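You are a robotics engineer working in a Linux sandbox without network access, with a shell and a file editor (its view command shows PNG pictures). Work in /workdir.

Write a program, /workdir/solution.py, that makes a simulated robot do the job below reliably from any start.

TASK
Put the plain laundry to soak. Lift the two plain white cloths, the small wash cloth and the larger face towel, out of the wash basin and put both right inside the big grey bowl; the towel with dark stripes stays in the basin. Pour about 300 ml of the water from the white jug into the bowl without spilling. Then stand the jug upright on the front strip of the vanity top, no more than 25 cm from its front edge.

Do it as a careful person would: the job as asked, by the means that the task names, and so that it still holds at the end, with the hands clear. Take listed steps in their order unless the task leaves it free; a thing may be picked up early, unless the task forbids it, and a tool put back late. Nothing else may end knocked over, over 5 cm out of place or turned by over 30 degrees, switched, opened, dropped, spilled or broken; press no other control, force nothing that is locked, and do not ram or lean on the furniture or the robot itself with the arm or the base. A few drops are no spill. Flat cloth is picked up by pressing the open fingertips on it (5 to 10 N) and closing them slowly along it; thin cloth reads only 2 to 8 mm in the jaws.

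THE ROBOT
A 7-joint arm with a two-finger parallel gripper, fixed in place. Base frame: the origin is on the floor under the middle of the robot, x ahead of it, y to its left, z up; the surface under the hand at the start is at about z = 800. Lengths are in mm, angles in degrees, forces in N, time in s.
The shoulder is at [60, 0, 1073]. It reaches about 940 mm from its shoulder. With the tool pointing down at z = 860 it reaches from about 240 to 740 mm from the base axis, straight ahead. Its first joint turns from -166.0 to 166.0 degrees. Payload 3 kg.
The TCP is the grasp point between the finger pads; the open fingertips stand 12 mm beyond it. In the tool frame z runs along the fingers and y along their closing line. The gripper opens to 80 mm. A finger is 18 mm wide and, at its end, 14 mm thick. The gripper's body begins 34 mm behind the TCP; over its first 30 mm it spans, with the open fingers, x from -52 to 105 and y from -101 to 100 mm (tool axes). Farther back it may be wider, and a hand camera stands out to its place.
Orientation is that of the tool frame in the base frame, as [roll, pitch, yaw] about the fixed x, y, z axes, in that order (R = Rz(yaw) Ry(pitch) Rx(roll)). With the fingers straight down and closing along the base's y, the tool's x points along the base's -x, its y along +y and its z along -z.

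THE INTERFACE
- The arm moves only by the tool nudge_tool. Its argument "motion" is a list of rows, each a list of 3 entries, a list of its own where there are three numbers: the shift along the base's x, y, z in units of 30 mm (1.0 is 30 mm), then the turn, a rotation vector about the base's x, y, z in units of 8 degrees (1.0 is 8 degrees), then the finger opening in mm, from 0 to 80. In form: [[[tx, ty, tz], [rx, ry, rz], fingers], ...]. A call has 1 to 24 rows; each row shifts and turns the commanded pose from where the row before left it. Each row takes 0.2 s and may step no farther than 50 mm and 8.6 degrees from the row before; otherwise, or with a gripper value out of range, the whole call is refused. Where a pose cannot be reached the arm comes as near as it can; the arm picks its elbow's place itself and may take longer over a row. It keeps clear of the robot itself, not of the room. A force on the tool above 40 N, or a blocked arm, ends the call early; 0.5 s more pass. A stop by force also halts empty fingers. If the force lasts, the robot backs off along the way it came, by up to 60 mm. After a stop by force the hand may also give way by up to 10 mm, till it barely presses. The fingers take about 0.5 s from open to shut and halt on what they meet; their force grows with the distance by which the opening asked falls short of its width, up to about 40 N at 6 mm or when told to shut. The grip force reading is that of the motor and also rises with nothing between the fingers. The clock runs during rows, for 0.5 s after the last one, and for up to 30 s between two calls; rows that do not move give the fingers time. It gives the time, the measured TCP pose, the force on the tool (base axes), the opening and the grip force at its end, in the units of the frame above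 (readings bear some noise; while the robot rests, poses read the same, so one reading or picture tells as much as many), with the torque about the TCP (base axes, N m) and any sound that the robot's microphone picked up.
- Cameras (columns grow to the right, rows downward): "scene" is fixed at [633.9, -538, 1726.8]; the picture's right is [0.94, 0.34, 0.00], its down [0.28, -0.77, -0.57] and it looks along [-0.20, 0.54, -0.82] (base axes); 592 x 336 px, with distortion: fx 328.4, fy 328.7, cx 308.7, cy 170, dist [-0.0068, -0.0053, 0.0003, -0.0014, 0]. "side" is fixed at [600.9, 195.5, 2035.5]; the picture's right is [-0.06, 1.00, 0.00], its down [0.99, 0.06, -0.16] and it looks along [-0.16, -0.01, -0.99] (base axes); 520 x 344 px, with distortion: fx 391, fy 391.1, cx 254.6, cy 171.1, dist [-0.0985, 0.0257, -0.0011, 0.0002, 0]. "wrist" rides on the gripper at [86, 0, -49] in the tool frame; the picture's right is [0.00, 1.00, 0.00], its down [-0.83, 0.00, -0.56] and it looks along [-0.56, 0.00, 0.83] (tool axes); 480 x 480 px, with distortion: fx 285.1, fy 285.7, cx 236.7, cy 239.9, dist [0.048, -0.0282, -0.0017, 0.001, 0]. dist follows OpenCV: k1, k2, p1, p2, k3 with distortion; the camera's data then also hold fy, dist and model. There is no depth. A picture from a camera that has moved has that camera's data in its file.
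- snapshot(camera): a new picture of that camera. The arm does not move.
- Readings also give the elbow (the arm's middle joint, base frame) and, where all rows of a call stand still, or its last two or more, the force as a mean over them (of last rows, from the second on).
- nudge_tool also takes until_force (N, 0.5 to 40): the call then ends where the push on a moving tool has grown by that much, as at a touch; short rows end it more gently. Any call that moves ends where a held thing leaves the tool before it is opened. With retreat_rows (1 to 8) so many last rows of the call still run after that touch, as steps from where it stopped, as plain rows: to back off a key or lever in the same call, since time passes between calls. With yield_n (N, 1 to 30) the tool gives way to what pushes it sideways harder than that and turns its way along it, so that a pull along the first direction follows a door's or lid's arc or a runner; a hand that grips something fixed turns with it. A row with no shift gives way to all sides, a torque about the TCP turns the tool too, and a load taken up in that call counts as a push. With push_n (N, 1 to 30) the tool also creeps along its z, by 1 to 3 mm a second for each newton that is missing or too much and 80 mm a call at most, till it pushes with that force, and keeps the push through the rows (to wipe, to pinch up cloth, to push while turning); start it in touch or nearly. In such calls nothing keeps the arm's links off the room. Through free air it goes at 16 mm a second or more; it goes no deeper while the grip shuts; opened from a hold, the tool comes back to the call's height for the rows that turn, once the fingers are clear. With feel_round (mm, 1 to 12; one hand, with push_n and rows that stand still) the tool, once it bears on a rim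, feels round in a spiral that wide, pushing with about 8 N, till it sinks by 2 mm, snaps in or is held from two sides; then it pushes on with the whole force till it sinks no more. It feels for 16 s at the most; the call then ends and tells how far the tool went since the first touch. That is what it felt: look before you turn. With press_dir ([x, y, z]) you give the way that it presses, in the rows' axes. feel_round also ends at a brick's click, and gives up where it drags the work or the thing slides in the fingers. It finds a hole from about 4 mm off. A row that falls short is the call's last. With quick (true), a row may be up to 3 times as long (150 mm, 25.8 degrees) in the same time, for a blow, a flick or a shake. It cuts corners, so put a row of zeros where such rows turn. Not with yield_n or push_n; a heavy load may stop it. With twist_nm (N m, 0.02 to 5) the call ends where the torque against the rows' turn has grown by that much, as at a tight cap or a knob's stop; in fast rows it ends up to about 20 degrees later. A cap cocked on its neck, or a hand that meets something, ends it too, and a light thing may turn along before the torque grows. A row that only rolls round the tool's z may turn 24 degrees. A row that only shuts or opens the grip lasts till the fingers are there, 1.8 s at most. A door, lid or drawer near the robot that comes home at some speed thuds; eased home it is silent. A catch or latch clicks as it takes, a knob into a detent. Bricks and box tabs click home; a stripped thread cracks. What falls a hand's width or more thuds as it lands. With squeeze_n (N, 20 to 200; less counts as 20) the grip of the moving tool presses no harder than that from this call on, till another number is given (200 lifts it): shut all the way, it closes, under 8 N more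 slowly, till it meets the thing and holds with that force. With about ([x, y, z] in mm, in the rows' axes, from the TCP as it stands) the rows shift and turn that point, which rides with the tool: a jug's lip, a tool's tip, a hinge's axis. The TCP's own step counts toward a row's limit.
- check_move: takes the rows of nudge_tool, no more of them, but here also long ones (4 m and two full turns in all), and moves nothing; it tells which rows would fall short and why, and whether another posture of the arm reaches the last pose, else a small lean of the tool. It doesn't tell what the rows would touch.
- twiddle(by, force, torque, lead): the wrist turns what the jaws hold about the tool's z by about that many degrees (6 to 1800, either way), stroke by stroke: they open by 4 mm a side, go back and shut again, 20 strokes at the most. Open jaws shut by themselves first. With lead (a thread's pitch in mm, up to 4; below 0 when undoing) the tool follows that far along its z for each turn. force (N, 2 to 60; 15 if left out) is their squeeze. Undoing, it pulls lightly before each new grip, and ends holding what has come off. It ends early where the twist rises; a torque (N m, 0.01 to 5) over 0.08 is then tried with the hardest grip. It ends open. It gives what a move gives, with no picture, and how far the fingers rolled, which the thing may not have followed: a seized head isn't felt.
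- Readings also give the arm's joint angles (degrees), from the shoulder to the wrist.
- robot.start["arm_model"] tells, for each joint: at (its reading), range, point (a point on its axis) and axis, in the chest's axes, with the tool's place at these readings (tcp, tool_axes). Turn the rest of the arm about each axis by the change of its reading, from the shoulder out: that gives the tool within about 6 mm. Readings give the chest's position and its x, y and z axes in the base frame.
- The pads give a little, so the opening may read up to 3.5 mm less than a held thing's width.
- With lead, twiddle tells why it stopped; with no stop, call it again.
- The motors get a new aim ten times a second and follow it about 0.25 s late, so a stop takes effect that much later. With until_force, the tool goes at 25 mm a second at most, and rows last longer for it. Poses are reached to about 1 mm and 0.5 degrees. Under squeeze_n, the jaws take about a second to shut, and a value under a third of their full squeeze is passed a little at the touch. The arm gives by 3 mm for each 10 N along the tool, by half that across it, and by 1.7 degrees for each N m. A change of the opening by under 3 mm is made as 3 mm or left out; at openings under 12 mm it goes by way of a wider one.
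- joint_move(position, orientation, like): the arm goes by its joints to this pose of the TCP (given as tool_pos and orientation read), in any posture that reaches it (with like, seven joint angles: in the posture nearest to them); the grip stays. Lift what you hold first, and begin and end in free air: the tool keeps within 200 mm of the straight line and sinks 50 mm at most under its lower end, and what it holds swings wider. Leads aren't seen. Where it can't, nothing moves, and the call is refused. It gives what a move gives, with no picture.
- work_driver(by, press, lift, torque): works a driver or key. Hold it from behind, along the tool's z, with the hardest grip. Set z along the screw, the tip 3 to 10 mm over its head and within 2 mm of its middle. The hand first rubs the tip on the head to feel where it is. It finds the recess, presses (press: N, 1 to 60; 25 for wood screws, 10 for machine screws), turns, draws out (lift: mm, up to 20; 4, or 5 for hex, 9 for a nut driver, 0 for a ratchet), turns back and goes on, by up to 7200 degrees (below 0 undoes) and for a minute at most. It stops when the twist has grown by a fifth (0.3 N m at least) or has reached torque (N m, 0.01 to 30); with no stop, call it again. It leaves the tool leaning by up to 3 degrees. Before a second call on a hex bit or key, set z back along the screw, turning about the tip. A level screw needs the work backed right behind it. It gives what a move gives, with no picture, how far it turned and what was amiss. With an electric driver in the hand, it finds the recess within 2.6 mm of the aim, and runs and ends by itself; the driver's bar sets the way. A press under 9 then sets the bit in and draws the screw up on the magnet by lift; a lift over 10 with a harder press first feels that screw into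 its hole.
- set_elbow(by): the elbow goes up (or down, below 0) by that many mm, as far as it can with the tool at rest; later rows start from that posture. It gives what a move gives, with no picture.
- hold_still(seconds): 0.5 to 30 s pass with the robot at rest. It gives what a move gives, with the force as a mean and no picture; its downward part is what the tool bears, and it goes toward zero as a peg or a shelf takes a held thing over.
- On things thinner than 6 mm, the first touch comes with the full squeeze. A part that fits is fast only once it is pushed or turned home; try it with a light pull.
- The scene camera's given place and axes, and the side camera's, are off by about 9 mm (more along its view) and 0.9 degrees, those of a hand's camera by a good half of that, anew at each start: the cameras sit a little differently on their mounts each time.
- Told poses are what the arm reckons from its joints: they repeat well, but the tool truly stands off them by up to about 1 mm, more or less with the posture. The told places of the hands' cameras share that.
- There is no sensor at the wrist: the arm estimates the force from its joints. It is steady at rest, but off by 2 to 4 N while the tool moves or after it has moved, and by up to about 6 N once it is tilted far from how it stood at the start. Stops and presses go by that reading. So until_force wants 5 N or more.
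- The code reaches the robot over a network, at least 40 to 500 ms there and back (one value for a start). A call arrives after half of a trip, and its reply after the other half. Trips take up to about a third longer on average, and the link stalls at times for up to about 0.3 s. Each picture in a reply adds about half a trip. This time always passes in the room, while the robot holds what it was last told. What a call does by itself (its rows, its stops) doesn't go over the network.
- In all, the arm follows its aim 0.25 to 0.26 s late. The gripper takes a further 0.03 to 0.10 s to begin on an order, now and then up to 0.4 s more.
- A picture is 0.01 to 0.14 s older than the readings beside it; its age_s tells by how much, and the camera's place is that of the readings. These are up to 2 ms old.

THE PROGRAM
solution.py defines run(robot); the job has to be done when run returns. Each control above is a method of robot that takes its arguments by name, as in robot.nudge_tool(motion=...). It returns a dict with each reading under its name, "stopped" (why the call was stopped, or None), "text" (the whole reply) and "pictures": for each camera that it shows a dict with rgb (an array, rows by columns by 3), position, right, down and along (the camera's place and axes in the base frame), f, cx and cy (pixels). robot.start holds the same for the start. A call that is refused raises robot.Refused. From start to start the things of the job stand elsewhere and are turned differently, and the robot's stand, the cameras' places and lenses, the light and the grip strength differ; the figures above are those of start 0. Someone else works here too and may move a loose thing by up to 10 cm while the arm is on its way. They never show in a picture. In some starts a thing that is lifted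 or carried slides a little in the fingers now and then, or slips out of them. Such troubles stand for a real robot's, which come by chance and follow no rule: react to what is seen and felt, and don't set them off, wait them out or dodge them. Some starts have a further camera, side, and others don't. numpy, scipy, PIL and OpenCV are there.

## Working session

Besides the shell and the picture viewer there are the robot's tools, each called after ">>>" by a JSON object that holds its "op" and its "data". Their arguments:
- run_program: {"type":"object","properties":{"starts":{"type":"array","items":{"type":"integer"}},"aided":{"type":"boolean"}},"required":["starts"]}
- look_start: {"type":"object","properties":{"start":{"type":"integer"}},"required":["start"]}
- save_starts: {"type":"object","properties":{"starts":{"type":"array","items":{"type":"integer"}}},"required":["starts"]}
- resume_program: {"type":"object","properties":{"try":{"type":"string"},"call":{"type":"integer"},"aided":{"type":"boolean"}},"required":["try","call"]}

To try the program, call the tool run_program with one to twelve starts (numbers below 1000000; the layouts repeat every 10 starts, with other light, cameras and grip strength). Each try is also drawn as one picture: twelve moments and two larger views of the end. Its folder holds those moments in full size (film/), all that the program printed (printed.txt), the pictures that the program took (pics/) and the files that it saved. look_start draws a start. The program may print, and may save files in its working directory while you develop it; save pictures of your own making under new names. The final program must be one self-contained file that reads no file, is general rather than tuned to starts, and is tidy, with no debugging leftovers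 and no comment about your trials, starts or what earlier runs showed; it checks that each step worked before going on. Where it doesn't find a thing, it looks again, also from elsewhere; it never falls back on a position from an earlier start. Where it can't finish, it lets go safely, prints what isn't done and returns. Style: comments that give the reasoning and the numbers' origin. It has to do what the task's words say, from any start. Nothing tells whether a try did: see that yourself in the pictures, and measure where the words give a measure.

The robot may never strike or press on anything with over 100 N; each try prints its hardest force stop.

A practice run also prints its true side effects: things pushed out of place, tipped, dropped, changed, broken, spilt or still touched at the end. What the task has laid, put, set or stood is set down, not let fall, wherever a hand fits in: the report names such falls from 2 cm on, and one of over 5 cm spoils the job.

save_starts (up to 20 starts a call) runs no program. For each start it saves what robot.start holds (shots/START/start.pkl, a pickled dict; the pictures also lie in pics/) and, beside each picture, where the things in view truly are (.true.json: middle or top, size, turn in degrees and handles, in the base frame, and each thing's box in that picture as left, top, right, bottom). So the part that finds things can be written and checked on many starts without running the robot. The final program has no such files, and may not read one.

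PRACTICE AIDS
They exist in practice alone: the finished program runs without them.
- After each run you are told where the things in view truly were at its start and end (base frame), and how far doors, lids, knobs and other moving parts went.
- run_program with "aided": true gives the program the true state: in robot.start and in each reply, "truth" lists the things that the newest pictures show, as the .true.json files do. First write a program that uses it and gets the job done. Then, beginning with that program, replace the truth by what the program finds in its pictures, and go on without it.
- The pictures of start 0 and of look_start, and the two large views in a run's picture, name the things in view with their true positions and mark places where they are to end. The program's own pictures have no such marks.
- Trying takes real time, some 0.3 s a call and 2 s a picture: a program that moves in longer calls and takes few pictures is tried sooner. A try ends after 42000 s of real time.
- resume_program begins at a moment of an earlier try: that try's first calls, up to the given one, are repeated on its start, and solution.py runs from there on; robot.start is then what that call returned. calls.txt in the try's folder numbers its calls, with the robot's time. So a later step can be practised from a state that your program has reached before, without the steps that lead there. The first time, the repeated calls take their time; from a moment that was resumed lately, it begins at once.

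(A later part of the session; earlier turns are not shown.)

View /workdir/view/m.png

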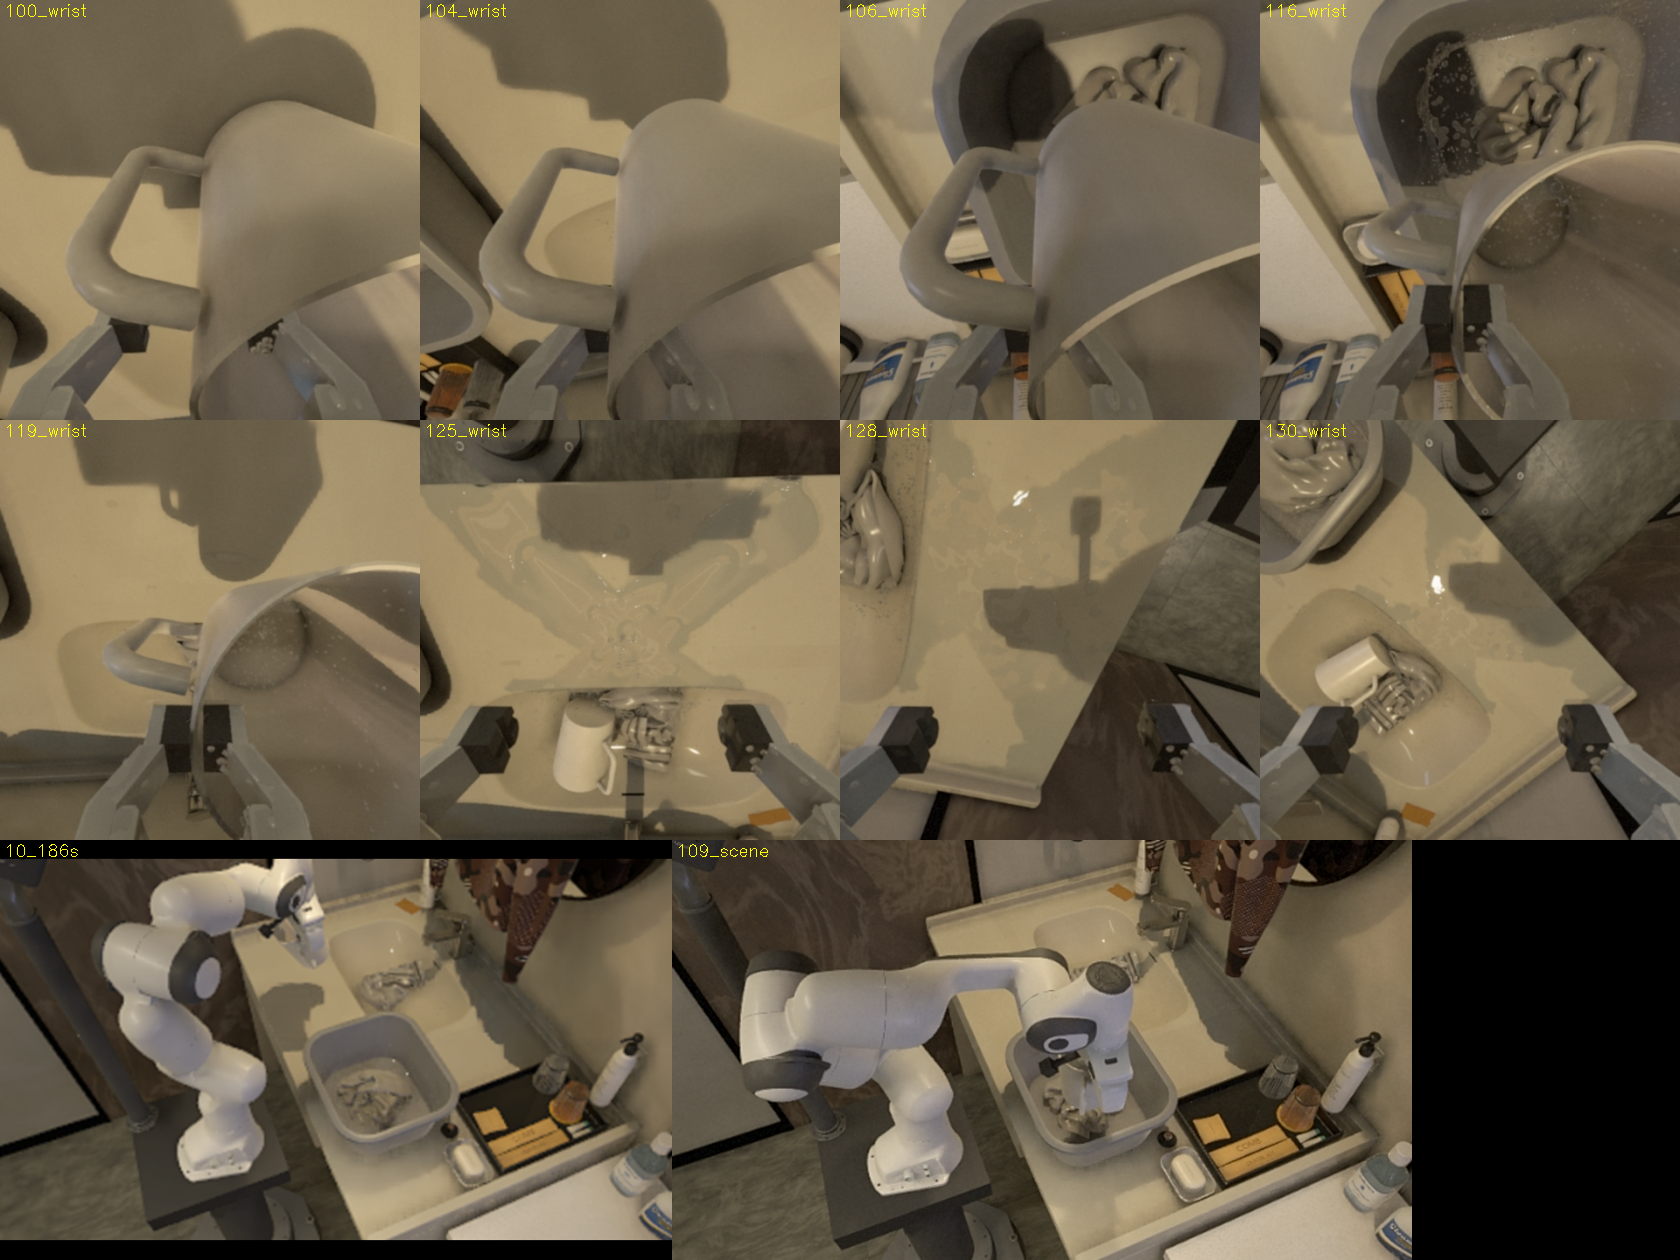

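```bash
cd /workdir && cat src/a_head.py src/d_arm.py
```

```text
"""Put the plain laundry to soak.

1. Survey: find the bowl, the vanity's front edge, the basin and the jug by matching their
   outlines in the pictures, and calibrate the hand camera on the jug's rim.
2. Laundry: build a height map of the basin from several views, find the dark stripes, and
   carry the cloth that lies well away from them into the bowl, piece by piece.
3. Water: read the level in the jug, tilt it till all but 300 ml less can stay in it, stand it
   on the front strip, and read the level again to see what was really poured.

Lengths are in mm and angles in degrees; poses are 4 x 4 matrices in the robot's base frame.
"""
from contextlib import suppress
from itertools import combinations, product

import cv2
import numpy as np
from scipy import ndimage
from scipy.optimize import least_squares
from scipy.spatial import cKDTree
from scipy.spatial.transform import Rotation

# --- Sizes of the things, measured in rectified pictures of the hand camera. ---
TOP_GUESS = 800.0                       # from the task; the true height is found by the camera

BOWL_HALF = np.array([180.0, 160.0])    # outer edge of the rim, a rounded rectangle
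BOWL_CORNER, BOWL_RIM, BOWL_HEIGHT = 97.0, 18.0, 150.0
BOWL_SLOPE = 0.16                       # the wall draws in by 23 mm down to the bottom

JUG_HEIGHT = 145.0                      # jug frame: origin under its middle, x to the spout
JUG_RIM = 58.8                          # radius of the bright line on top of the rim
JUG_INSIDE, JUG_SLOPE = 48.1, 0.0585    # inner radius at the foot, and its growth with height
JUG_WALL, JUG_FLOOR = 2.5, 3.0
SPOUT, SPOUT_SPAN = 11.0, 42.0          # how far the spout stands out, and over what half angle
HANDLE_OUT, HANDLE_TOP, HANDLE_FOOT, HANDLE_ROD = 93.4, 131.5, 40.0, 5.5

# Vanity frame: origin on the front edge before the basin's middle, x to the back, z up.
BASIN_MIDDLE = np.array([450.0, 0.0])
BASIN_HALF = np.array([170.0, 270.0])   # its rim is a superellipse of the fourth order
BASIN_DEPTH, BASIN_SHAPE = 118.0, 3.75  # depth = 118 (1 - r ** 3.75), r being 1 at the rim
KEEP_OUT = np.array([                   # generous boxes round what is fixed or kept there
    [[570, -45, -20], [800, 75, 190]],      # tap, with its lever
    [[545, -490, 250], [800, 120, 1200]],   # jacket hung over the basin
    [[400, -1300, -20], [800, -490, 130]],  # tray with beakers
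    [[540, -1300, -20], [800, -560, 400]],  # bottles behind the tray and on the cabinet
    [[280, 285, 180], [800, 500, 600]],     # hair dryer
    [[620, 190, -20], [800, 500, 300]],     # bottle in the corner
    [[-600, 385, -800], [800, 500, 1200]],  # side wall
    [[760, -1300, -20], [900, 500, 1200]],  # back wall
], float)

# --- The hand, from the robot's description. ---
DOWN = np.diag([-1.0, 1.0, -1.0])       # fingers straight down, closing along the base's y
CAMERA_PLACE = np.array([86.0, 0.0, -49.0])
CAMERA_LEAN = 34.2                      # the hand camera looks this far off the tool's z
FINGERTIP = 12.0


class GiveUp(Exception):
    """A step cannot be done safely."""


# ------------------------------------------------------------------------------------------
# Geometry
# ------------------------------------------------------------------------------------------

def turn(axis, degrees):
    return Rotation.from_euler(axis, degrees, degrees=True).as_matrix()


def pose(place, axes=np.eye(3)):
    matrix = np.eye(4)
    matrix[:3, :3], matrix[:3, 3] = axes, place
    return matrix


def offset_pose(values):
    """The pose for a shift and a rotation vector, six numbers in all."""
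    return pose(values[:3], Rotation.from_rotvec(values[3:], degrees=True).as_matrix())


def raised(matrix, by):
    return pose([0, 0, by]) @ matrix


def into_base(frame, points):
    return np.asarray(points, float) @ frame[:3, :3].T + frame[:3, 3]


def into_frame(frame, points):
    return (np.asarray(points, float) - frame[:3, 3]) @ frame[:3, :3]


def heading(vector):
    return np.degrees(np.arctan2(vector[1], vector[0]))


def wrapped(degrees):
    return (degrees + 180.0) % 360.0 - 180.0


def ring(radius, degrees, z=0.0):
    radius, angle, z = np.broadcast_arrays(radius, np.radians(degrees), z)
    return np.stack([radius * np.cos(angle), radius * np.sin(angle), z], -1)


def gap(a, b):
    """Distance and angle between two poses."""
    return (np.linalg.norm(a[:3, 3] - b[:3, 3]),
            np.degrees(Rotation.from_matrix(a[:3, :3] @ b[:3, :3].T).magnitude()))


def flat_distance(a, b):
    return np.linalg.norm(a[:2, 3] - b[:2, 3])


def grid(middle, half, step):
    """Points (x, y) of a regular grid; its first index runs along x."""
    half = np.broadcast_to(half, 2)
    axes = [m + step * np.arange(-round(h / step), round(h / step) + 1)
            for m, h in zip(middle, half)]
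    return np.stack(np.meshgrid(*axes, indexing="ij"), -1).astype(float)


def at_height(xy, z):
    xy = np.asarray(xy, float)
    return np.concatenate([xy, np.broadcast_to(z, xy.shape[:-1])[..., None]], -1)


def box_distance(offset, half):
    """Signed distance from a box that is centred on the origin."""
    out = np.abs(offset) - half
    return np.linalg.norm(np.maximum(out, 0), axis=-1) + np.minimum(out.max(-1), 0)


def outside_bowl(bowl, points):
    """How far points lie outside the outer edge of the bowl's rim, seen from above."""
    return box_distance(into_frame(bowl, points)[..., :2], BOWL_HALF - BOWL_CORNER) - BOWL_CORNER


def basin_radius(xy):
    return (((xy - BASIN_MIDDLE) / BASIN_HALF) ** 4).sum(-1) ** 0.25


def vanity_height(xy):
    return -BASIN_DEPTH * (1 - np.minimum(basin_radius(xy), 1) ** BASIN_SHAPE)


def evenly(curve, spacing=2.0):
    """A closed curve, resampled at equal steps."""
    curve = np.vstack([curve, curve[:1]])
    run_up = np.r_[0, np.cumsum(np.linalg.norm(np.diff(curve, axis=0), axis=1))]
    steps = np.arange(0, run_up[-1], spacing)
    return np.stack([np.interp(steps, run_up, column) for column in curve.T], -1)


def bowl_outline(inset):
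    spokes = ring(1.0, np.arange(0.5, 360))[:, :2]
    return evenly(np.sign(spokes) * (BOWL_HALF - BOWL_CORNER) + spokes * (BOWL_CORNER - inset))


def basin_outline():
    spokes = ring(1.0, np.arange(0.5, 360))[:, :2]
    return evenly(spokes / basin_radius(BASIN_MIDDLE + spokes)[:, None])


# ------------------------------------------------------------------------------------------
# The room as an obstacle, and the arm
# ------------------------------------------------------------------------------------------

class Room:
    """Where things have been found to be; None for what has not been found yet."""

    def __init__(self):
        self.top = TOP_GUESS
        self.vanity = self.bowl = self.jug = None
        xy = grid(BASIN_MIDDLE, BASIN_HALF + 10, 4.0).reshape(-1, 2)
        self.basin = cKDTree(at_height(xy, vanity_height(xy)))

    def ground(self, points):
        """Height of the bare basin, top or bowl under points. The bowl's rim is taken 15 mm
        wider to each side, as that is how far an edge spreads in a height map."""
        out = outside_bowl(self.bowl, points)
        bowl = np.clip(BOWL_HEIGHT + (out + BOWL_RIM + 15) / BOWL_SLOPE, 3, BOWL_HEIGHT)
        return self.top + np.where(out < 15, bowl,
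                                   vanity_height(into_frame(self.vanity, points)[..., :2]))

    def open_to_view(self, points):
        """Whether points of the vanity lie clear of the jug, the tap and the tray."""
        xy = into_frame(self.vanity, points)[..., :2]
        clear = (xy[..., 0] > 15) & (np.linalg.norm((points - self.jug[:3, 3])[..., :2], axis=-1)
                                     > HANDLE_OUT + 25)
        for low, high in KEEP_OUT[KEEP_OUT[:, 0, 2] < 0][..., :2]:
            clear &= box_distance(xy - (low + high) / 2, (high - low) / 2) > 10
        return clear

    def distance(self, points, with_jug=True):
        """From each point to the nearest thing; below zero inside one."""
        height = points[..., 2] - self.top
        if self.vanity is None or self.bowl is None:
            return height - BOWL_HEIGHT         # unsurveyed: keep above all that stands there
        local = into_frame(self.vanity, points)
        nearest = np.where(local[..., 0] < 0, np.hypot(local[..., 0], np.maximum(height, 0)),
                           height)
        sunk = (basin_radius(local[..., :2]) < 1) & (height < 100)
        nearest[sunk] = self.basin.query(local[sunk])[0] * np.sign(
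            height[sunk] - vanity_height(local[sunk][:, :2]))
        others = [box_distance(local - (low + high) / 2, (high - low) / 2)
                  for low, high in KEEP_OUT]
        out = outside_bowl(self.bowl, points)
        inside = -out - BOWL_RIM - BOWL_SLOPE * np.maximum(BOWL_HEIGHT - height, 0)
        others.append(np.hypot(np.maximum(np.maximum(out, inside), 0),
                               np.maximum(height - BOWL_HEIGHT, 0)))
        if self.jug is None:
            others.append(height - JUG_HEIGHT)
        elif with_jug:
            x, y, _ = np.moveaxis(into_frame(self.jug, points), -1, 0)
            beside = np.min([np.hypot(x - middle, y) - radius for middle, radius in
                             ((0, 61), (45, 27), (-80, 20))], axis=0)   # body, spout, handle
            others.append(np.hypot(np.maximum(beside, 0), np.maximum(height - JUG_HEIGHT, 0)))
        return np.min([nearest] + others, axis=0)


def split_pose(matrix):
    """Place, lean of the fingers from straight down, and spin about them.

    The last joint lets the hand spin from -119 to 209 degrees against the arm's own direction.
    Counting the spin within that span makes every interpolation go the way round that is open.
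    """
    lean = Rotation.align_vectors([matrix[:3, 2]], [[0, 0, -1]])[0]
    middle = heading(matrix[:3, 3] - 200 * matrix[:3, 2]) + 45
    spin = heading((lean.inv().as_matrix() @ matrix[:3, :3] @ DOWN)[:, 0])
    return np.r_[matrix[:3, 3], lean.as_rotvec(degrees=True), middle + wrapped(spin - middle)]


def between(a, b, mm=40.0, degrees=7.0, steps=None):
    """Poses on a straight way from a (left out) to b, in steps of no more than mm and degrees."""
    a, b = split_pose(a), split_pose(b)
    if steps is None:
        steps = int(max(np.linalg.norm((b - a)[:3]) / mm,
                        np.linalg.norm((b - a)[3:]) / degrees)) + 1
    parts = a + (b - a) * np.linspace(0, 1, steps + 1)[1:, None]
    poses = np.tile(np.eye(4), (steps, 1, 1))
    poses[:, :3, 3] = parts[:, :3]
    poses[:, :3, :3] = (Rotation.from_rotvec(parts[:, 3:6], degrees=True).as_matrix()
                        @ turn("z", parts[:, 6:]) @ DOWN)
    return poses


def through(stops, **pace):
    return np.concatenate([between(a, b, **pace) for a, b in zip(stops, stops[1:])])


def leaning(towards, degrees, spin):
    """The hand's axes with its fingertips swung out from straight down towards a bearing."""
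    return turn("z", towards) @ turn("y", -degrees) @ turn("z", spin - towards) @ DOWN


def look_pose(target, distance, yaw, slant, sideways=0.0):
    """The hand's pose at which its camera looks at target, slant degrees off straight down."""
    axes = turn("z", yaw) @ turn("x", sideways) @ turn("y", CAMERA_LEAN - slant) @ DOWN
    camera = target - distance * axes @ turn("y", -CAMERA_LEAN)[:, 2]
    return pose(camera - axes @ CAMERA_PLACE, axes)


class ArmModel:
    """Foretells the arm's postures along a path. The controller takes the least joint
    motion for each small step; doing the same here matches it to about 2 degrees."""

    # Balls that cover the links: joint that carries it, place from the shoulder with the arm
    # stretched straight up, radius.
    LINKS = np.array([
        [2, 0, 0, 230, 58], [2, 82, 45, 316, 62], [3, 82, -45, 316, 62], [3, 0, 0, 400, 62],
        [4, 0, 0, 475, 60], [4, 0, 50, 520, 50], [4, 0, 80, 565, 36], [4, 0, 88, 605, 36],
        [4, 0, 93, 645, 40], [4, 0, 70, 700, 62], [5, 0, 0, 700, 56], [5, -85, 0, 670, 58],
        [5, -85, 0, 720, 56], [6, -88, 0, 780, 50]], float)
    # The same for the gripper's body, the camera and its bracket, in the tool frame.
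    HAND = np.array([[x, y, z, 12] for x in (-40, 20) for y in (-89, -45, 0, 45, 89)
                     for z in (-46, -90)]
                    + [[86, -10, -58, 25], [86, 10, -58, 25], [60, 0, -85, 25]], float)

    def __init__(self, start):
        model = start["arm_model"]
        chest = pose(start["chest position"], np.array(start["chest axes"]).T)
        self.at, self.range = np.array(model["at"]), np.array(model["range"])
        self.points = into_base(chest, model["point"])
        self.axes = np.array(model["axis"]) @ chest[:3, :3].T
        self.axes /= np.linalg.norm(self.axes, axis=1)[:, None]
        self.tool = chest @ pose(model["tcp"], np.array(model["tool_axes"]).T)
        carriers = self.LINKS[:, 0].astype(int)
        upright = self.moves(np.zeros((1, 7)))[0][carriers]
        links = [into_frame(move, self.points[0] + ball[1:4])
                 for move, ball in zip(upright, self.LINKS)]
        self.balls = np.vstack([links, into_base(self.tool, self.HAND[:, :3])])
        self.carriers = np.r_[carriers, np.full(len(self.HAND), 6)]
        self.radii = np.r_[self.LINKS[:, 4], self.HAND[:, 3]]

    def moves(self, joints):
        """For each set of joint angles, how each link has moved from the start posture."""
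        spins = self.axes * (joints - self.at)[..., None]
        moves = np.tile(np.eye(4), (len(joints), 7, 1, 1))
        moves[..., :3, :3] = Rotation.from_rotvec(
            spins.reshape(-1, 3), degrees=True).as_matrix().reshape(-1, 7, 3, 3)
        moves[..., :3, 3] = self.points - self.carried(moves, self.points)
        for joint in range(1, 7):
            moves[:, joint] = moves[:, joint - 1] @ moves[:, joint]
        return moves

    @staticmethod
    def carried(moves, points):
        return np.einsum("nkij,kj->nki", moves[..., :3, :3], points) + moves[..., :3, 3]

    def step(self, joints, goals):
        """One Newton step towards the goals, and how far off they were (m and rad)."""
        moves = self.moves(joints)
        tool = moves[:, 6] @ self.tool
        twist = Rotation.from_matrix(goals[:, :3, :3] @ tool[:, :3, :3].swapaxes(1, 2))
        error = np.c_[(goals[:, :3, 3] - tool[:, :3, 3]) / 1000, twist.as_rotvec()]
        axes = np.einsum("nkij,kj->nki", moves[..., :3, :3], self.axes)
        levers = (tool[:, None, :3, 3] - self.carried(moves, self.points)) / 1000
        effect = np.concatenate([np.cross(axes, levers), axes], -1)
        damped = effect.swapaxes(1, 2) @ effect + 2e-4 * np.eye(6)
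        change = (effect @ np.linalg.solve(damped, error[..., None]))[..., 0]
        return joints + np.clip(np.degrees(change), -20, 20), np.linalg.norm(error, axis=1)

    def gaps(self, joints, room, with_jug=True):
        """The gap between arm and room for each set of joint angles."""
        balls = self.carried(self.moves(joints)[:, self.carriers], self.balls)
        return (room.distance(balls, with_jug) - self.radii).min(-1)

    def rehearse(self, joints, paths, room, with_jug=True):
        """For paths of equal length: the degrees that the joints have to spare on each, and
        the gap between arm and room at each step."""
        paths = np.asarray(paths)
        joints = np.tile(np.asarray(joints, float), (len(paths), 1))
        spare, gaps = np.full(len(paths), np.inf), []
        for goals in paths.swapaxes(0, 1):
            for _ in range(4):
                joints, miss = self.step(joints, goals)
            to_limit = np.minimum(joints - self.range[:, 0], self.range[:, 1] - joints).min(1)
            to_stretch = joints[:, 3] - 30      # at 27 degrees the elbow is fully stretched
            spare = np.minimum(spare, np.where(miss < 0.003, np.minimum(to_limit, to_stretch), -99))
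            gaps.append(self.gaps(joints, room, with_jug))
        return spare, np.transpose(gaps)


class Arm:
    """Moves the hand through poses and keeps the latest readings."""

    def __init__(self, robot, room):
        self.robot, self.room = robot, room
        self.model = ArmModel(robot.start)
        self.reading = robot.start
        self.opening = 80.0
        self.mount, self.scene_mount = np.zeros(6), np.zeros(6)
        self.way_back = None            # stops that lead to where the held thing was taken

    @property
    def pose(self):
        return pose(self.reading["tool_pos"], turn("xyz", self.reading["orientation"]))

    @property
    def width(self):
        return self.reading["width"]

    @property
    def holding(self):
        """Empty jaws shut to under 1 mm; thin cloth keeps them 2 mm apart, the jug's wall 4."""
        return self.opening == 0 and self.width > 1.0

    def bearing(self, place):
        """The direction in which a place lies from the shoulder."""
        return heading(place[:3] - self.model.points[0])

    def picture(self, camera="wrist"):
        picture = self.robot.snapshot(camera=camera)["pictures"][camera]
        mounts = {"wrist": self.mount, "scene": self.scene_mount, "side": np.zeros(6)}
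        return View(picture, mounts[camera], camera == "wrist" and self.width > 60)

    def rehearse(self, plans, steps=8, with_jug=True):
        paths = [through([self.pose, *stops], steps=steps) for stops in plans]
        return self.model.rehearse(self.reading["joint angles"], paths, self.room, with_jug)

    def rate(self, plans, costs, with_jug=True):
        """Adds to the plans' costs for joints within 20 degrees of a limit and gaps under 25 mm;
        infinite for what the arm cannot follow. The way to the first stop is left to travel()."""
        spare, gaps = self.rehearse(plans, steps=6, with_jug=with_jug)
        free = gaps[:, 5:].min(1)
        costs = costs + np.maximum(20 - spare, 0) + np.maximum(25 - free, 0) ** 2 / 8
        costs[(spare < 3) | (free < 4)] = np.inf
        print("DBG rate", np.isfinite(costs).sum(), len(costs), costs.min(), spare[costs.argmin()], free[costs.argmin()])
        return costs

    def choose(self, plans, costs, purpose, with_jug=True):
        """The index of the best plan."""
        costs = self.rate(plans, costs, with_jug)
        if np.isinf(costs.min()):
            raise GiveUp(f"the arm finds no free way to {purpose}")
        return costs.argmin()

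    def move(self, stops, mm=40.0, degrees=7.0, **options):
        """Goes straight from stop to stop at mm and degrees a row (0.2 s); False if stopped."""
        poses = [self.pose, *through([self.pose, *stops], mm=mm, degrees=degrees)]
        rows = []
        for a, b in zip(poses, poses[1:]):
            spin = Rotation.from_matrix(b[:3, :3] @ a[:3, :3].T).as_rotvec(degrees=True)
            parts = int(np.linalg.norm(spin) / 8.4) + 1
            rows += [[((b - a)[:3, 3] / 30 / parts).tolist(), (spin / 8 / parts).tolist(),
                      self.opening]] * parts
        for first in range(0, len(rows), 24):
            self.reading = self.robot.nudge_tool(motion=rows[first:first + 24], **options)
            if self.reading["stopped"]:
                print("DBG stop", self.reading["time"], self.reading["stopped"])
                return False
        return True

    def grip(self, opening, **options):
        self.opening = float(opening)
        self.reading = self.robot.nudge_tool(motion=[[[0, 0, 0], [0, 0, 0], self.opening]],
                                             **options)

    def at_ease(self, bearing):
        """A pose high over the top at which every joint is near the middle of its range."""
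        return pose(ring(450.0, bearing, self.room.top + 330), leaning(0, 0, bearing + 45))

    def route(self, goal):
        """Stops that lead to goal through free air, straight or over a higher level, or None."""
        here = self.pose
        plans = [between(here, goal, steps=3)]
        for level in (max(here[2, 3], goal[2, 3]), self.room.top + 280, self.room.top + 400):
            plans.append([raised(p, max(level - p[2, 3], 0)) for p in (here, goal)] + [goal])
        plans.append([raised(here, max(self.room.top + 230 - here[2, 3], 0)),
                      self.at_ease(self.bearing((here + goal)[:, 3] / 2)), goal])
        spare, gaps = self.rehearse(plans, steps=12)
        for stops, degrees, free in zip(plans, spare, gaps):
            # Near something already, the way need only not lead nearer.
            if degrees > 2 and free[-1] > 10 and free.min() > min(20, free[0] - 3, free[-1] - 3):
                return [goal] if stops is plans[0] else stops
        return None

    def travel(self, goal, **pace):
        """Goes to goal through free air; False if there is no way or it was not reached."""
        stops = self.route(goal)
        return stops is not None and self.move(stops, **pace) and gap(self.pose, goal)[0] < 10

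    def look(self, target, distance, yaw, slant, sideways=0.0):
        """A picture of target from the place asked for or one near it; None if out of reach."""
        for swing, nearer in ((0, 1), (25, 1), (-25, 1), (0, 0.85), (50, 1), (-50, 1)):
            if self.travel(look_pose(target, distance * nearer, yaw + swing, slant, sideways)):
                view = self.picture()
                self.unwind()
                return view
        return None

    def unwind(self):
        """Going to and fro slowly winds joints 1 and 3 against each other, till one meets its
        limit. This takes the posture with the same hand pose and the elbow upright again."""
        joints = easy = np.array([self.reading["joint angles"]], float)
        if abs(joints[0, 2]) < 30:
            return
        for keep in [0.7] * 40 + [1] * 3:
            easy, _ = self.model.step(easy * [1, 1, keep, 1, 1, 1, 1], self.pose[None])
        if self.model.gaps(np.linspace(joints[0], easy[0], 12), self.room).min() > 60:
            with suppress(self.robot.Refused):      # then it is tried again at the next look
                self.reading = self.robot.joint_move(
                    position=self.reading["tool_pos"], orientation=self.reading["orientation"],
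                    like=easy[0].tolist())
                print("DBG unwind", joints[0], easy[0], self.reading["joint angles"])
```

```bash
cd /workdir && cat src/b_vision.py; ls dev; ls runs/043_start131/pics | grep png | tail -32 | tr '\n' ' '
```

```text
# ------------------------------------------------------------------------------------------
# Pictures and outlines
# ------------------------------------------------------------------------------------------

def blur(image, sigma):
    return cv2.GaussianBlur(image.astype(np.float32), (0, 0), sigma)


class View:
    """A picture with its camera. Colours are kept as logarithms, so that neither the strength
    of the light nor a colour cast changes the contrast of an edge.

    mount: how the camera truly sits against its told place (shift and turn, in its own axes).
    """

    def __init__(self, picture, mount=np.zeros(6), behind_open_jaws=False):
        u, _, vt = np.linalg.svd(np.array([picture[k] for k in ("right", "down", "along")]).T)
        self.told = pose(picture["position"], u @ vt)
        self.focal = np.array([picture["f"], picture.get("fy", picture["f"])])
        self.centre = np.array([picture["cx"], picture["cy"]])
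        self.dist = np.array(picture.get("dist", np.zeros(5)), float)
        self.log = np.log(blur(np.asarray(picture["rgb"]), 0.6) + 6.0)   # 6: damps dark grain
        self.free = np.zeros(self.log.shape[:2], np.float32)
        self.free[2:-2, 2:-2] = 1
        if behind_open_jaws:            # they hide the two lower corners
            self.free[315:, :165] = self.free[315:, -165:] = 0
        self.remount(mount)

    def remount(self, mount):
        self.pose = self.told @ offset_pose(mount)
        self.place = self.pose[:3, 3]

    def project(self, points):
        local = into_frame(self.pose, points)
        # Points far outside the picture are held at its side: the lens model folds back there.
        flat = np.clip(local[..., :2] / np.maximum(local[..., 2:], 1e-3), -1.3, 1.3)
        x, y = flat[..., 0], flat[..., 1]
        k1, k2, p1, p2, k3 = self.dist
        r2 = x * x + y * y
        gain = 1 + r2 * (k1 + r2 * (k2 + r2 * k3))
        bent = np.stack([x * gain + 2 * p1 * x * y + p2 * (r2 + 2 * x * x),
                         y * gain + 2 * p2 * x * y + p1 * (r2 + 2 * y * y)], -1)
        return bent * self.focal + self.centre

    def at_pixels(self, pixels):
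        """Colours at a 2-D array of pixels, and which of them the camera sees."""
        pixels = pixels.astype(np.float32)
        colour = cv2.remap(self.log, pixels, None, cv2.INTER_CUBIC,
                           borderMode=cv2.BORDER_REPLICATE)
        return colour, cv2.remap(self.free, pixels, None, cv2.INTER_NEAREST) > 0

    def at_points(self, points):
        return self.at_pixels(self.project(points))

    def across(self, curve, offsets):
        """Colours along short lines (offsets in pixels) that cross a curve in space."""
        pixels = self.project(curve)
        tangent = np.gradient(pixels, axis=0)
        normal = tangent[:, ::-1] * [1, -1] / (np.linalg.norm(tangent, axis=1)[:, None] + 1e-9)
        colour, seen = self.at_pixels(pixels[:, None] + normal[:, None] * offsets[:, None])
        return pixels, normal, colour, seen.all(1)


def edge_field(views, points):
    """Edge directions on a plane grid, as complex numbers of the doubled angle.

    Doubling makes light-to-dark and dark-to-light count alike. The length levels off at 1 for
    a slope over 1.5 % per cell, so a faint rim counts as much as the edge of a hard shadow.
    """
    total, count = 0j, 0
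    for view in views:
        colour, seen = view.at_points(points)
        colour = blur(colour, 0.8)
        seen = ndimage.binary_erosion(seen, iterations=2)
        channels = colour.mean(-1), 1.5 * (colour[..., 0] - colour[..., 2])
        slopes = [dx + 1j * dy for dx, dy in map(np.gradient, channels)]
        field = sum(s * s for s in slopes) / (sum(abs(s) ** 2 for s in slopes) + 0.015 ** 2)
        total, count = total + field * seen, count + seen
    return total / np.maximum(count, 1)


def match_outline(views, curves, middle, reach, step, yaws=(0.0,), allowed=None):
    """The level pose, within reach of middle and at its height, at which closed curves lie best
    along edges in the pictures. The score is 1 if they do so all round, and 0 for clutter."""
    cells = int(max(np.linalg.norm(c, axis=1).max() for c in curves) / step) + 2
    points = at_height(grid(middle[:2], (round(reach / step) + cells) * step, step), middle[2])
    field = edge_field(views, points)
    field = np.dstack([field.real, field.imag]).astype(np.float32)
    places = points[cells:-cells, cells:-cells]
    barred = 0.0 if allowed is None else ~allowed(places)
    lines = [c[:, 0] + 1j * c[:, 1] for c in curves]
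    outline = np.concatenate(lines)
    tangent = np.concatenate([np.gradient(line) for line in lines])
    best = -np.inf, None
    for yaw in yaws:
        spin = np.exp(1j * np.radians(yaw))
        spots = np.round(outline * spin / step) + cells * (1 + 1j)
        doubled = -(tangent * spin / abs(tangent)) ** 2
        template = np.zeros((2 * cells + 1, 2 * cells + 1, 2), np.float32)
        np.add.at(template, (spots.real.astype(int), spots.imag.astype(int)),
                  np.c_[doubled.real, doubled.imag] / len(outline))
        scores = blur(cv2.matchTemplate(field, template, cv2.TM_CCORR), 0.6) - barred
        spot = np.unravel_index(scores.argmax(), scores.shape)
        if scores[spot] > best[0]:
            best = scores[spot], pose(places[spot], turn("z", yaw))
    return best


def match_bowl(views, middle, reach):
    """The bowl, by the outer and the inner edge of its rim: coarsely at any turn, then finely."""
    rim = [bowl_outline(0.0), bowl_outline(BOWL_RIM)]
    _, rough = match_outline(views, rim, np.add(middle, [0, 0, BOWL_HEIGHT]), reach, 5.0,
                             np.arange(0, 180, 6))
    score, fine = match_outline(views, rim, rough[:3, 3], 12, 3.0,
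                                heading(rough[:, 0]) + np.arange(-5, 6))
    return score, raised(fine, -BOWL_HEIGHT)


def match_jug(views, middle, reach, step, allowed=None):
    """The place of the jug's foot, by the circle of its rim."""
    circle = ring(JUG_RIM, np.arange(360))[:, :2]
    score, found = match_outline(views, [circle], np.add(middle, [0, 0, JUG_HEIGHT]), reach, step,
                                 allowed=allowed)
    return score, found[:3, 3] - [0, 0, JUG_HEIGHT]


def match_front_edge(views, bowl):
    """A frame on the vanity's front edge, x pointing over the top, and the length of it seen.

    The edge is the longest straight line between robot and bowl along which dark floor turns
    into light top. It can be no nearer than 90 mm to the middle of either.
    """
    def search(yaws, middle, reach, step):
        best = 0.0, yaws[0], middle
        for yaw in yaws:
            frame = pose(bowl[:3, 3], turn("z", yaw))
            xy = grid([middle, 0], [reach, 650], step)[:, ::3]
            points = into_base(frame, at_height(xy, 0.0))
            rise = 0.0
            for view in views:
                colour, seen = view.at_points(points)
                red = colour[..., 0]
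                rise = rise + (np.tanh((red[2:] - red[:-2]) / 0.5) * seen[2:] * seen[:-2]).sum(1)
            offsets = xy[1:-1, 0, 0]
            rise *= offsets > into_frame(frame, [0, 0, 0])[0] + 90
            best = max(best, (rise.max() * 3 * step, yaw, offsets[rise.argmax()]))
        return best

    length, yaw, offset = search(heading(bowl[:, 3]) + np.arange(-80, 81, 0.7), -260, 170, 5.0)
    _, yaw, offset = search(yaw + np.arange(-1.5, 1.6, 0.1), offset, 15, 1.5)
    return length, pose(bowl[:3, 3], turn("z", yaw)) @ pose([offset, 0, 0])


def match_basin(views, edge):
    """The vanity frame. The front edge leaves only the basin's place along it open."""
    def in_line(places):
        return abs(into_frame(edge, places)[..., 0] - BASIN_MIDDLE[0]) < 25

    score, found = match_outline(views, [basin_outline()], into_base(edge, [*BASIN_MIDDLE, 0]),
                                 700, 3.0, [heading(edge[:, 0])], in_line)
    return score, edge @ pose([0, into_frame(edge, found[:3, 3])[1], 0])


# ------------------------------------------------------------------------------------------
# Measuring the jug
# ------------------------------------------------------------------------------------------

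def rim_curve(degrees):
    spout = SPOUT * np.maximum(1 - np.hypot(wrapped(degrees), 5) / SPOUT_SPAN, 0) ** 2 / 0.78
    return ring(JUG_RIM + spout, degrees, JUG_HEIGHT)


def edge_strength(view, curve):
    """How sharply the colour changes across each point of a curve: 0 not at all, 1 clearly."""
    _, _, colour, seen = view.across(curve, np.array([-1.0, 1.0]))
    return np.tanh(np.linalg.norm(colour[:, 1] - colour[:, 0], axis=1) / 0.15) * seen


def rod_sides(view, axis):
    """The two edges that a camera sees of the handle's round rod."""
    side = np.cross(np.gradient(axis, axis=0), axis - view.place)
    side *= HANDLE_ROD / np.linalg.norm(side, axis=1)[:, None]
    return axis + side, axis - side


def rim_line(view, curve, reach):
    """Finds the thin bright line of the rim within reach (pixels) of where it is expected.
    Gives the pixels, the directions across the line, and by how much it stands out."""
    offsets = np.arange(-reach - 2, reach + 2.01, 0.25)
    pixels, normal, colour, seen = view.across(curve, offsets)
    light = colour.mean(-1)
    ridge = light[:, 8:-8] - np.maximum(light[:, :-16], light[:, 16:])
    return pixels + normal * offsets[8:-8][ridge.argmax(1), None], normal, ridge.max(1) * seen


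def jug_heading(views, foot):
    """Which way the spout points, by its bulge in the rim and the handle's top bar opposite."""
    bar = ring(np.linspace(JUG_RIM + 6, HANDLE_OUT - 5, 12), 180, HANDLE_TOP)
    spout = rim_curve(np.arange(-20, 21, 2))
    yaws = np.arange(-180.0, 180.0)
    scores = np.zeros(len(yaws))
    for i, yaw in enumerate(yaws):
        jug = pose(foot, turn("z", yaw))
        for view in views:
            sides = [edge_strength(view, s).mean() for s in rod_sides(view, into_base(jug, bar))]
            line = np.maximum(rim_line(view, into_base(jug, spout), 1)[2], 0)
            scores[i] += (sum(sides) + np.tanh(line / 0.05).mean()) / (3 * len(views))
    scores = ndimage.gaussian_filter1d(scores, 1.0, mode="wrap")
    return scores.max(), yaws[scores.argmax()]


def fit_rim(views, feet, yaw, mount, free_mount):
    """Fits the jug's place to its rim line, and with free_mount the camera's mounting as well.
    feet tells where each view by itself shows the jug.

    The rim's known size gives its distance in each view; views from several sides, slants and
    distances agree on one place only if the camera's mounting is right. Gives the jug's pose,
    the mounting, and the least share of the rim that any view shows within a pixel of the fit.
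    """
    jug = pose(np.mean(feet, axis=0), turn("z", yaw))
    rim = rim_curve(np.arange(45, 316, 3)) @ jug[:3, :3].T     # the round part only
    spread = np.array([4, 4, 7, 0.5, 0.5, 0.5])                # of the mounting, from the task
    values = np.r_[jug[:3, 3], mount] if free_mount else jug[:3, 3]

    def misses(values):
        for view in views:
            view.remount(values[3:] if free_mount else mount)
        return [((view.project(rim + values[:3]) - pixels) * normal).sum(1)[strength > 0.03]
                for view, (pixels, normal, strength) in zip(views, lines)]

    def residuals(values):
        return np.concatenate(misses(values) + ([values[3:] / spread] if free_mount else []))

    for reach in (8, 4, 2):
        lines = [rim_line(view, rim + foot, reach) for view, foot in zip(views, feet)]
        if sum((line[2] > 0.03).sum() for line in lines) < 20:
            return jug, mount, 0.0
        values = least_squares(residuals, values, loss="soft_l1", f_scale=0.5).x
        share = min((abs(miss) < 1).sum() / len(rim) for miss in misses(values))
        feet = [values[:3]] * len(views)
    return pose(values[:3], jug[:3, :3]), values[3:] if free_mount else mount, share


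def near_side(view, jug):
    """The edges that the hand camera sees of a jug in the fingers: both flanks of the cone, the
    near arcs of foot and rim, and the three straight stretches of the handle."""
    eye, foot = into_frame(jug, view.place), JUG_INSIDE + JUG_WALL
    half = np.degrees(np.arccos(min((foot + JUG_SLOPE * eye[2]) / np.linalg.norm(eye[:2]), 1)))
    arc, heights = heading(eye) + np.linspace(-half, half, 18), np.linspace(8, 120, 15)
    curves = [ring(foot + JUG_SLOPE * heights, flank, heights) for flank in arc[[0, -1]]]
    curves += [ring(foot, arc), ring(JUG_RIM + 1.1, arc, JUG_HEIGHT + 1.7)]     # the rim's bead
    curves = [into_base(jug, curve) for curve in curves]
    for ends in ([[64, HANDLE_TOP], [82, HANDLE_TOP]], [[58, HANDLE_FOOT], [76, HANDLE_FOOT]],
                 [[HANDLE_OUT, 115], [HANDLE_OUT - 3, 55]]):
        out, up = np.linspace(*ends, 8).T
        curves += rod_sides(view, into_base(jug, ring(out, 180, up)))
    return curves


def nearest_edge(view, curve, reach):
    """The clearest edge within reach (pixels) of each point of a curve, near ones preferred.
    Gives the pixels, the directions across the curve, and where an edge was found."""
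    offsets = np.arange(-reach - 1, reach + 1.01, 0.5)
    pixels, normal, colour, seen = view.across(curve, offsets)
    offsets = offsets[2:-2]
    step = (np.tanh(np.linalg.norm(colour[:, 4:] - colour[:, :-4], axis=-1) / 0.3)
            * np.exp(-(offsets / reach) ** 2))
    return pixels + normal * offsets[step.argmax(1), None], normal, seen & (step.max(1) > 0.06)


def fit_hold(view, hand, hold):
    """Corrects hold, the hand's pose in the jug frame, by the jug's edges in the hand camera.
    Also gives how sharp the fitted edges are: about 0.8 if they are the jug's, 0.55 if only its
    flanks fit. It finds them from 6 mm off."""
    jug_in_hand = np.linalg.inv(hold)
    spread = np.array([5, 1.5, 5, 2, 5, 4])     # it can slide and turn along the pads, not across

    def edges(values):
        return near_side(view, hand @ offset_pose(values) @ jug_in_hand)

    def misses(values):
        return np.concatenate([((view.project(curve) - pixels) * normal).sum(1)[found]
                               for curve, (pixels, normal, found) in zip(edges(values), seen)])

    values = np.zeros(6)
    for reach in (36, 24, 16, 10, 6, 4):
        seen = [nearest_edge(view, curve, reach) for curve in edges(values)]
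        values = least_squares(lambda v: np.r_[misses(v), 2 * v / spread], values, loss="cauchy",
                               f_scale=reach / 3).x
    sharp = np.mean([edge_strength(view, curve).mean() for curve in edges(values)])
    return np.linalg.inv(offset_pose(values) @ jug_in_hand), sharp


def water_line(view, jug):
    """Height of the water above the jug's foot, read on the far wall, or None.

    Water tints the wall green. Lamp light and shade differ along red-blue, which the weights
    0.72 and 0.28 cancel, so shadows leave no step in this measure; water leaves one of 0.04.
    """
    heights = np.arange(130.0, -6.0, -0.5)[:, None]
    far_side = heading(jug[:3, 3] - view.place) + np.arange(-45, 45, 0.5)
    wall = jug[:3, 3] + ring(JUG_INSIDE + JUG_SLOPE * heights, far_side, heights)
    colour, seen = view.at_points(wall)
    # Only what is seen through the mouth counts, not the near rim and the outside below it.
    share = (jug[2, 3] + JUG_HEIGHT - view.place[2]) / (wall[..., 2:] - view.place[2])
    at_mouth = view.place + (wall - view.place) * share - jug[:3, 3]
    seen &= np.linalg.norm(at_mouth[..., :2], axis=-1) < JUG_RIM - 5
    tint = colour @ np.array([-0.72, 1.0, -0.28])
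    step = ndimage.gaussian_filter1d(tint, 4.0, axis=0, order=1) * seen
    # The line runs level, so its step is weighed against the scatter along the wall. That gives
    # 2 to 5 on a lit wall, and under 0.7 for grain alone, which drowns the tint in deep shade.
    clarity = step.mean(1) / (ndimage.gaussian_filter1d(step.std(1), 8.0) + 2e-4)
    return heights[clarity.argmax(), 0] if clarity.max() > 1.0 else None


def jug_volume(level):
    """Millilitres under a level, the jug being a cone."""
    low, high = JUG_INSIDE + JUG_SLOPE * np.array([JUG_FLOOR, max(level, JUG_FLOOR)])
    return np.pi * (high ** 3 - low ** 3) / (3 * JUG_SLOPE) / 1000


b1.py
build.sh
c0.py
c1.py
c2.py
ed.py
final_018.py
final_b.py
final_c.py
final_d.py
h0.pkl
h1.py
h2.py
h3.py
h4.py
h5.py
h6.pkl
h6.py
j1.py
j2.py
j3.py
j4.py
judge035.py
k1.py
kin0.py
lib0.py
m0.npy
mock.py
mont.py
mp.py
mp2.py
p1.py
pr.sh
probe_lift.py
probe_rel.py
probe_rel2.py
probe_rim.py
probe_slow.py
probe_t.py
r1.py
r2.py
r3.py
r4.py
replay.py
s1.py
s2.py
s3.py
s4.py
s5.py
s6.py
s7.py
s8.py
s9.py
sol.py
sol_011.py
src_018
src_036
t1.py
t2.py
t3.py
t4.py
t5.py
truth.py
vis0.py
w1.py
w2.py
w3.py
w4.py
w5.py
w_110.pkl
w_111.pkl
w_112.pkl
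w_113.pkl
w_114.pkl
w_115.pkl
w_116.pkl
w_117.pkl
w_118.pkl
w_119.pkl
x_collect.py
x_dbg.py
x_drop.py
x_elbow.py
x_force.py
x_jug.py
x_jug2.py
x_laundry.py
x_quiet.py
x_rim.py
x_trace.py
064_wrist.png 067_wrist.png 069_wrist.png 072_wrist.png 074_wrist.png 076_wrist.png 079_wrist.png 081_wrist.png 083_wrist.png 085_wrist.png 088_wrist.png 090_wrist.png 091_scene.png 093_wrist.png 097_wrist.png 100_wrist.png 103_wrist.png 106_scene.png 114_wrist.png 116_wrist.png 123_wrist.png 126_wrist.png 127_scene.png 129_wrist.png 132_wrist.png 136_wrist.png 138_wrist.png 140_scene.png 147_wrist.png 149_wrist.png 156_wrist.png 159_wrist.png 
```

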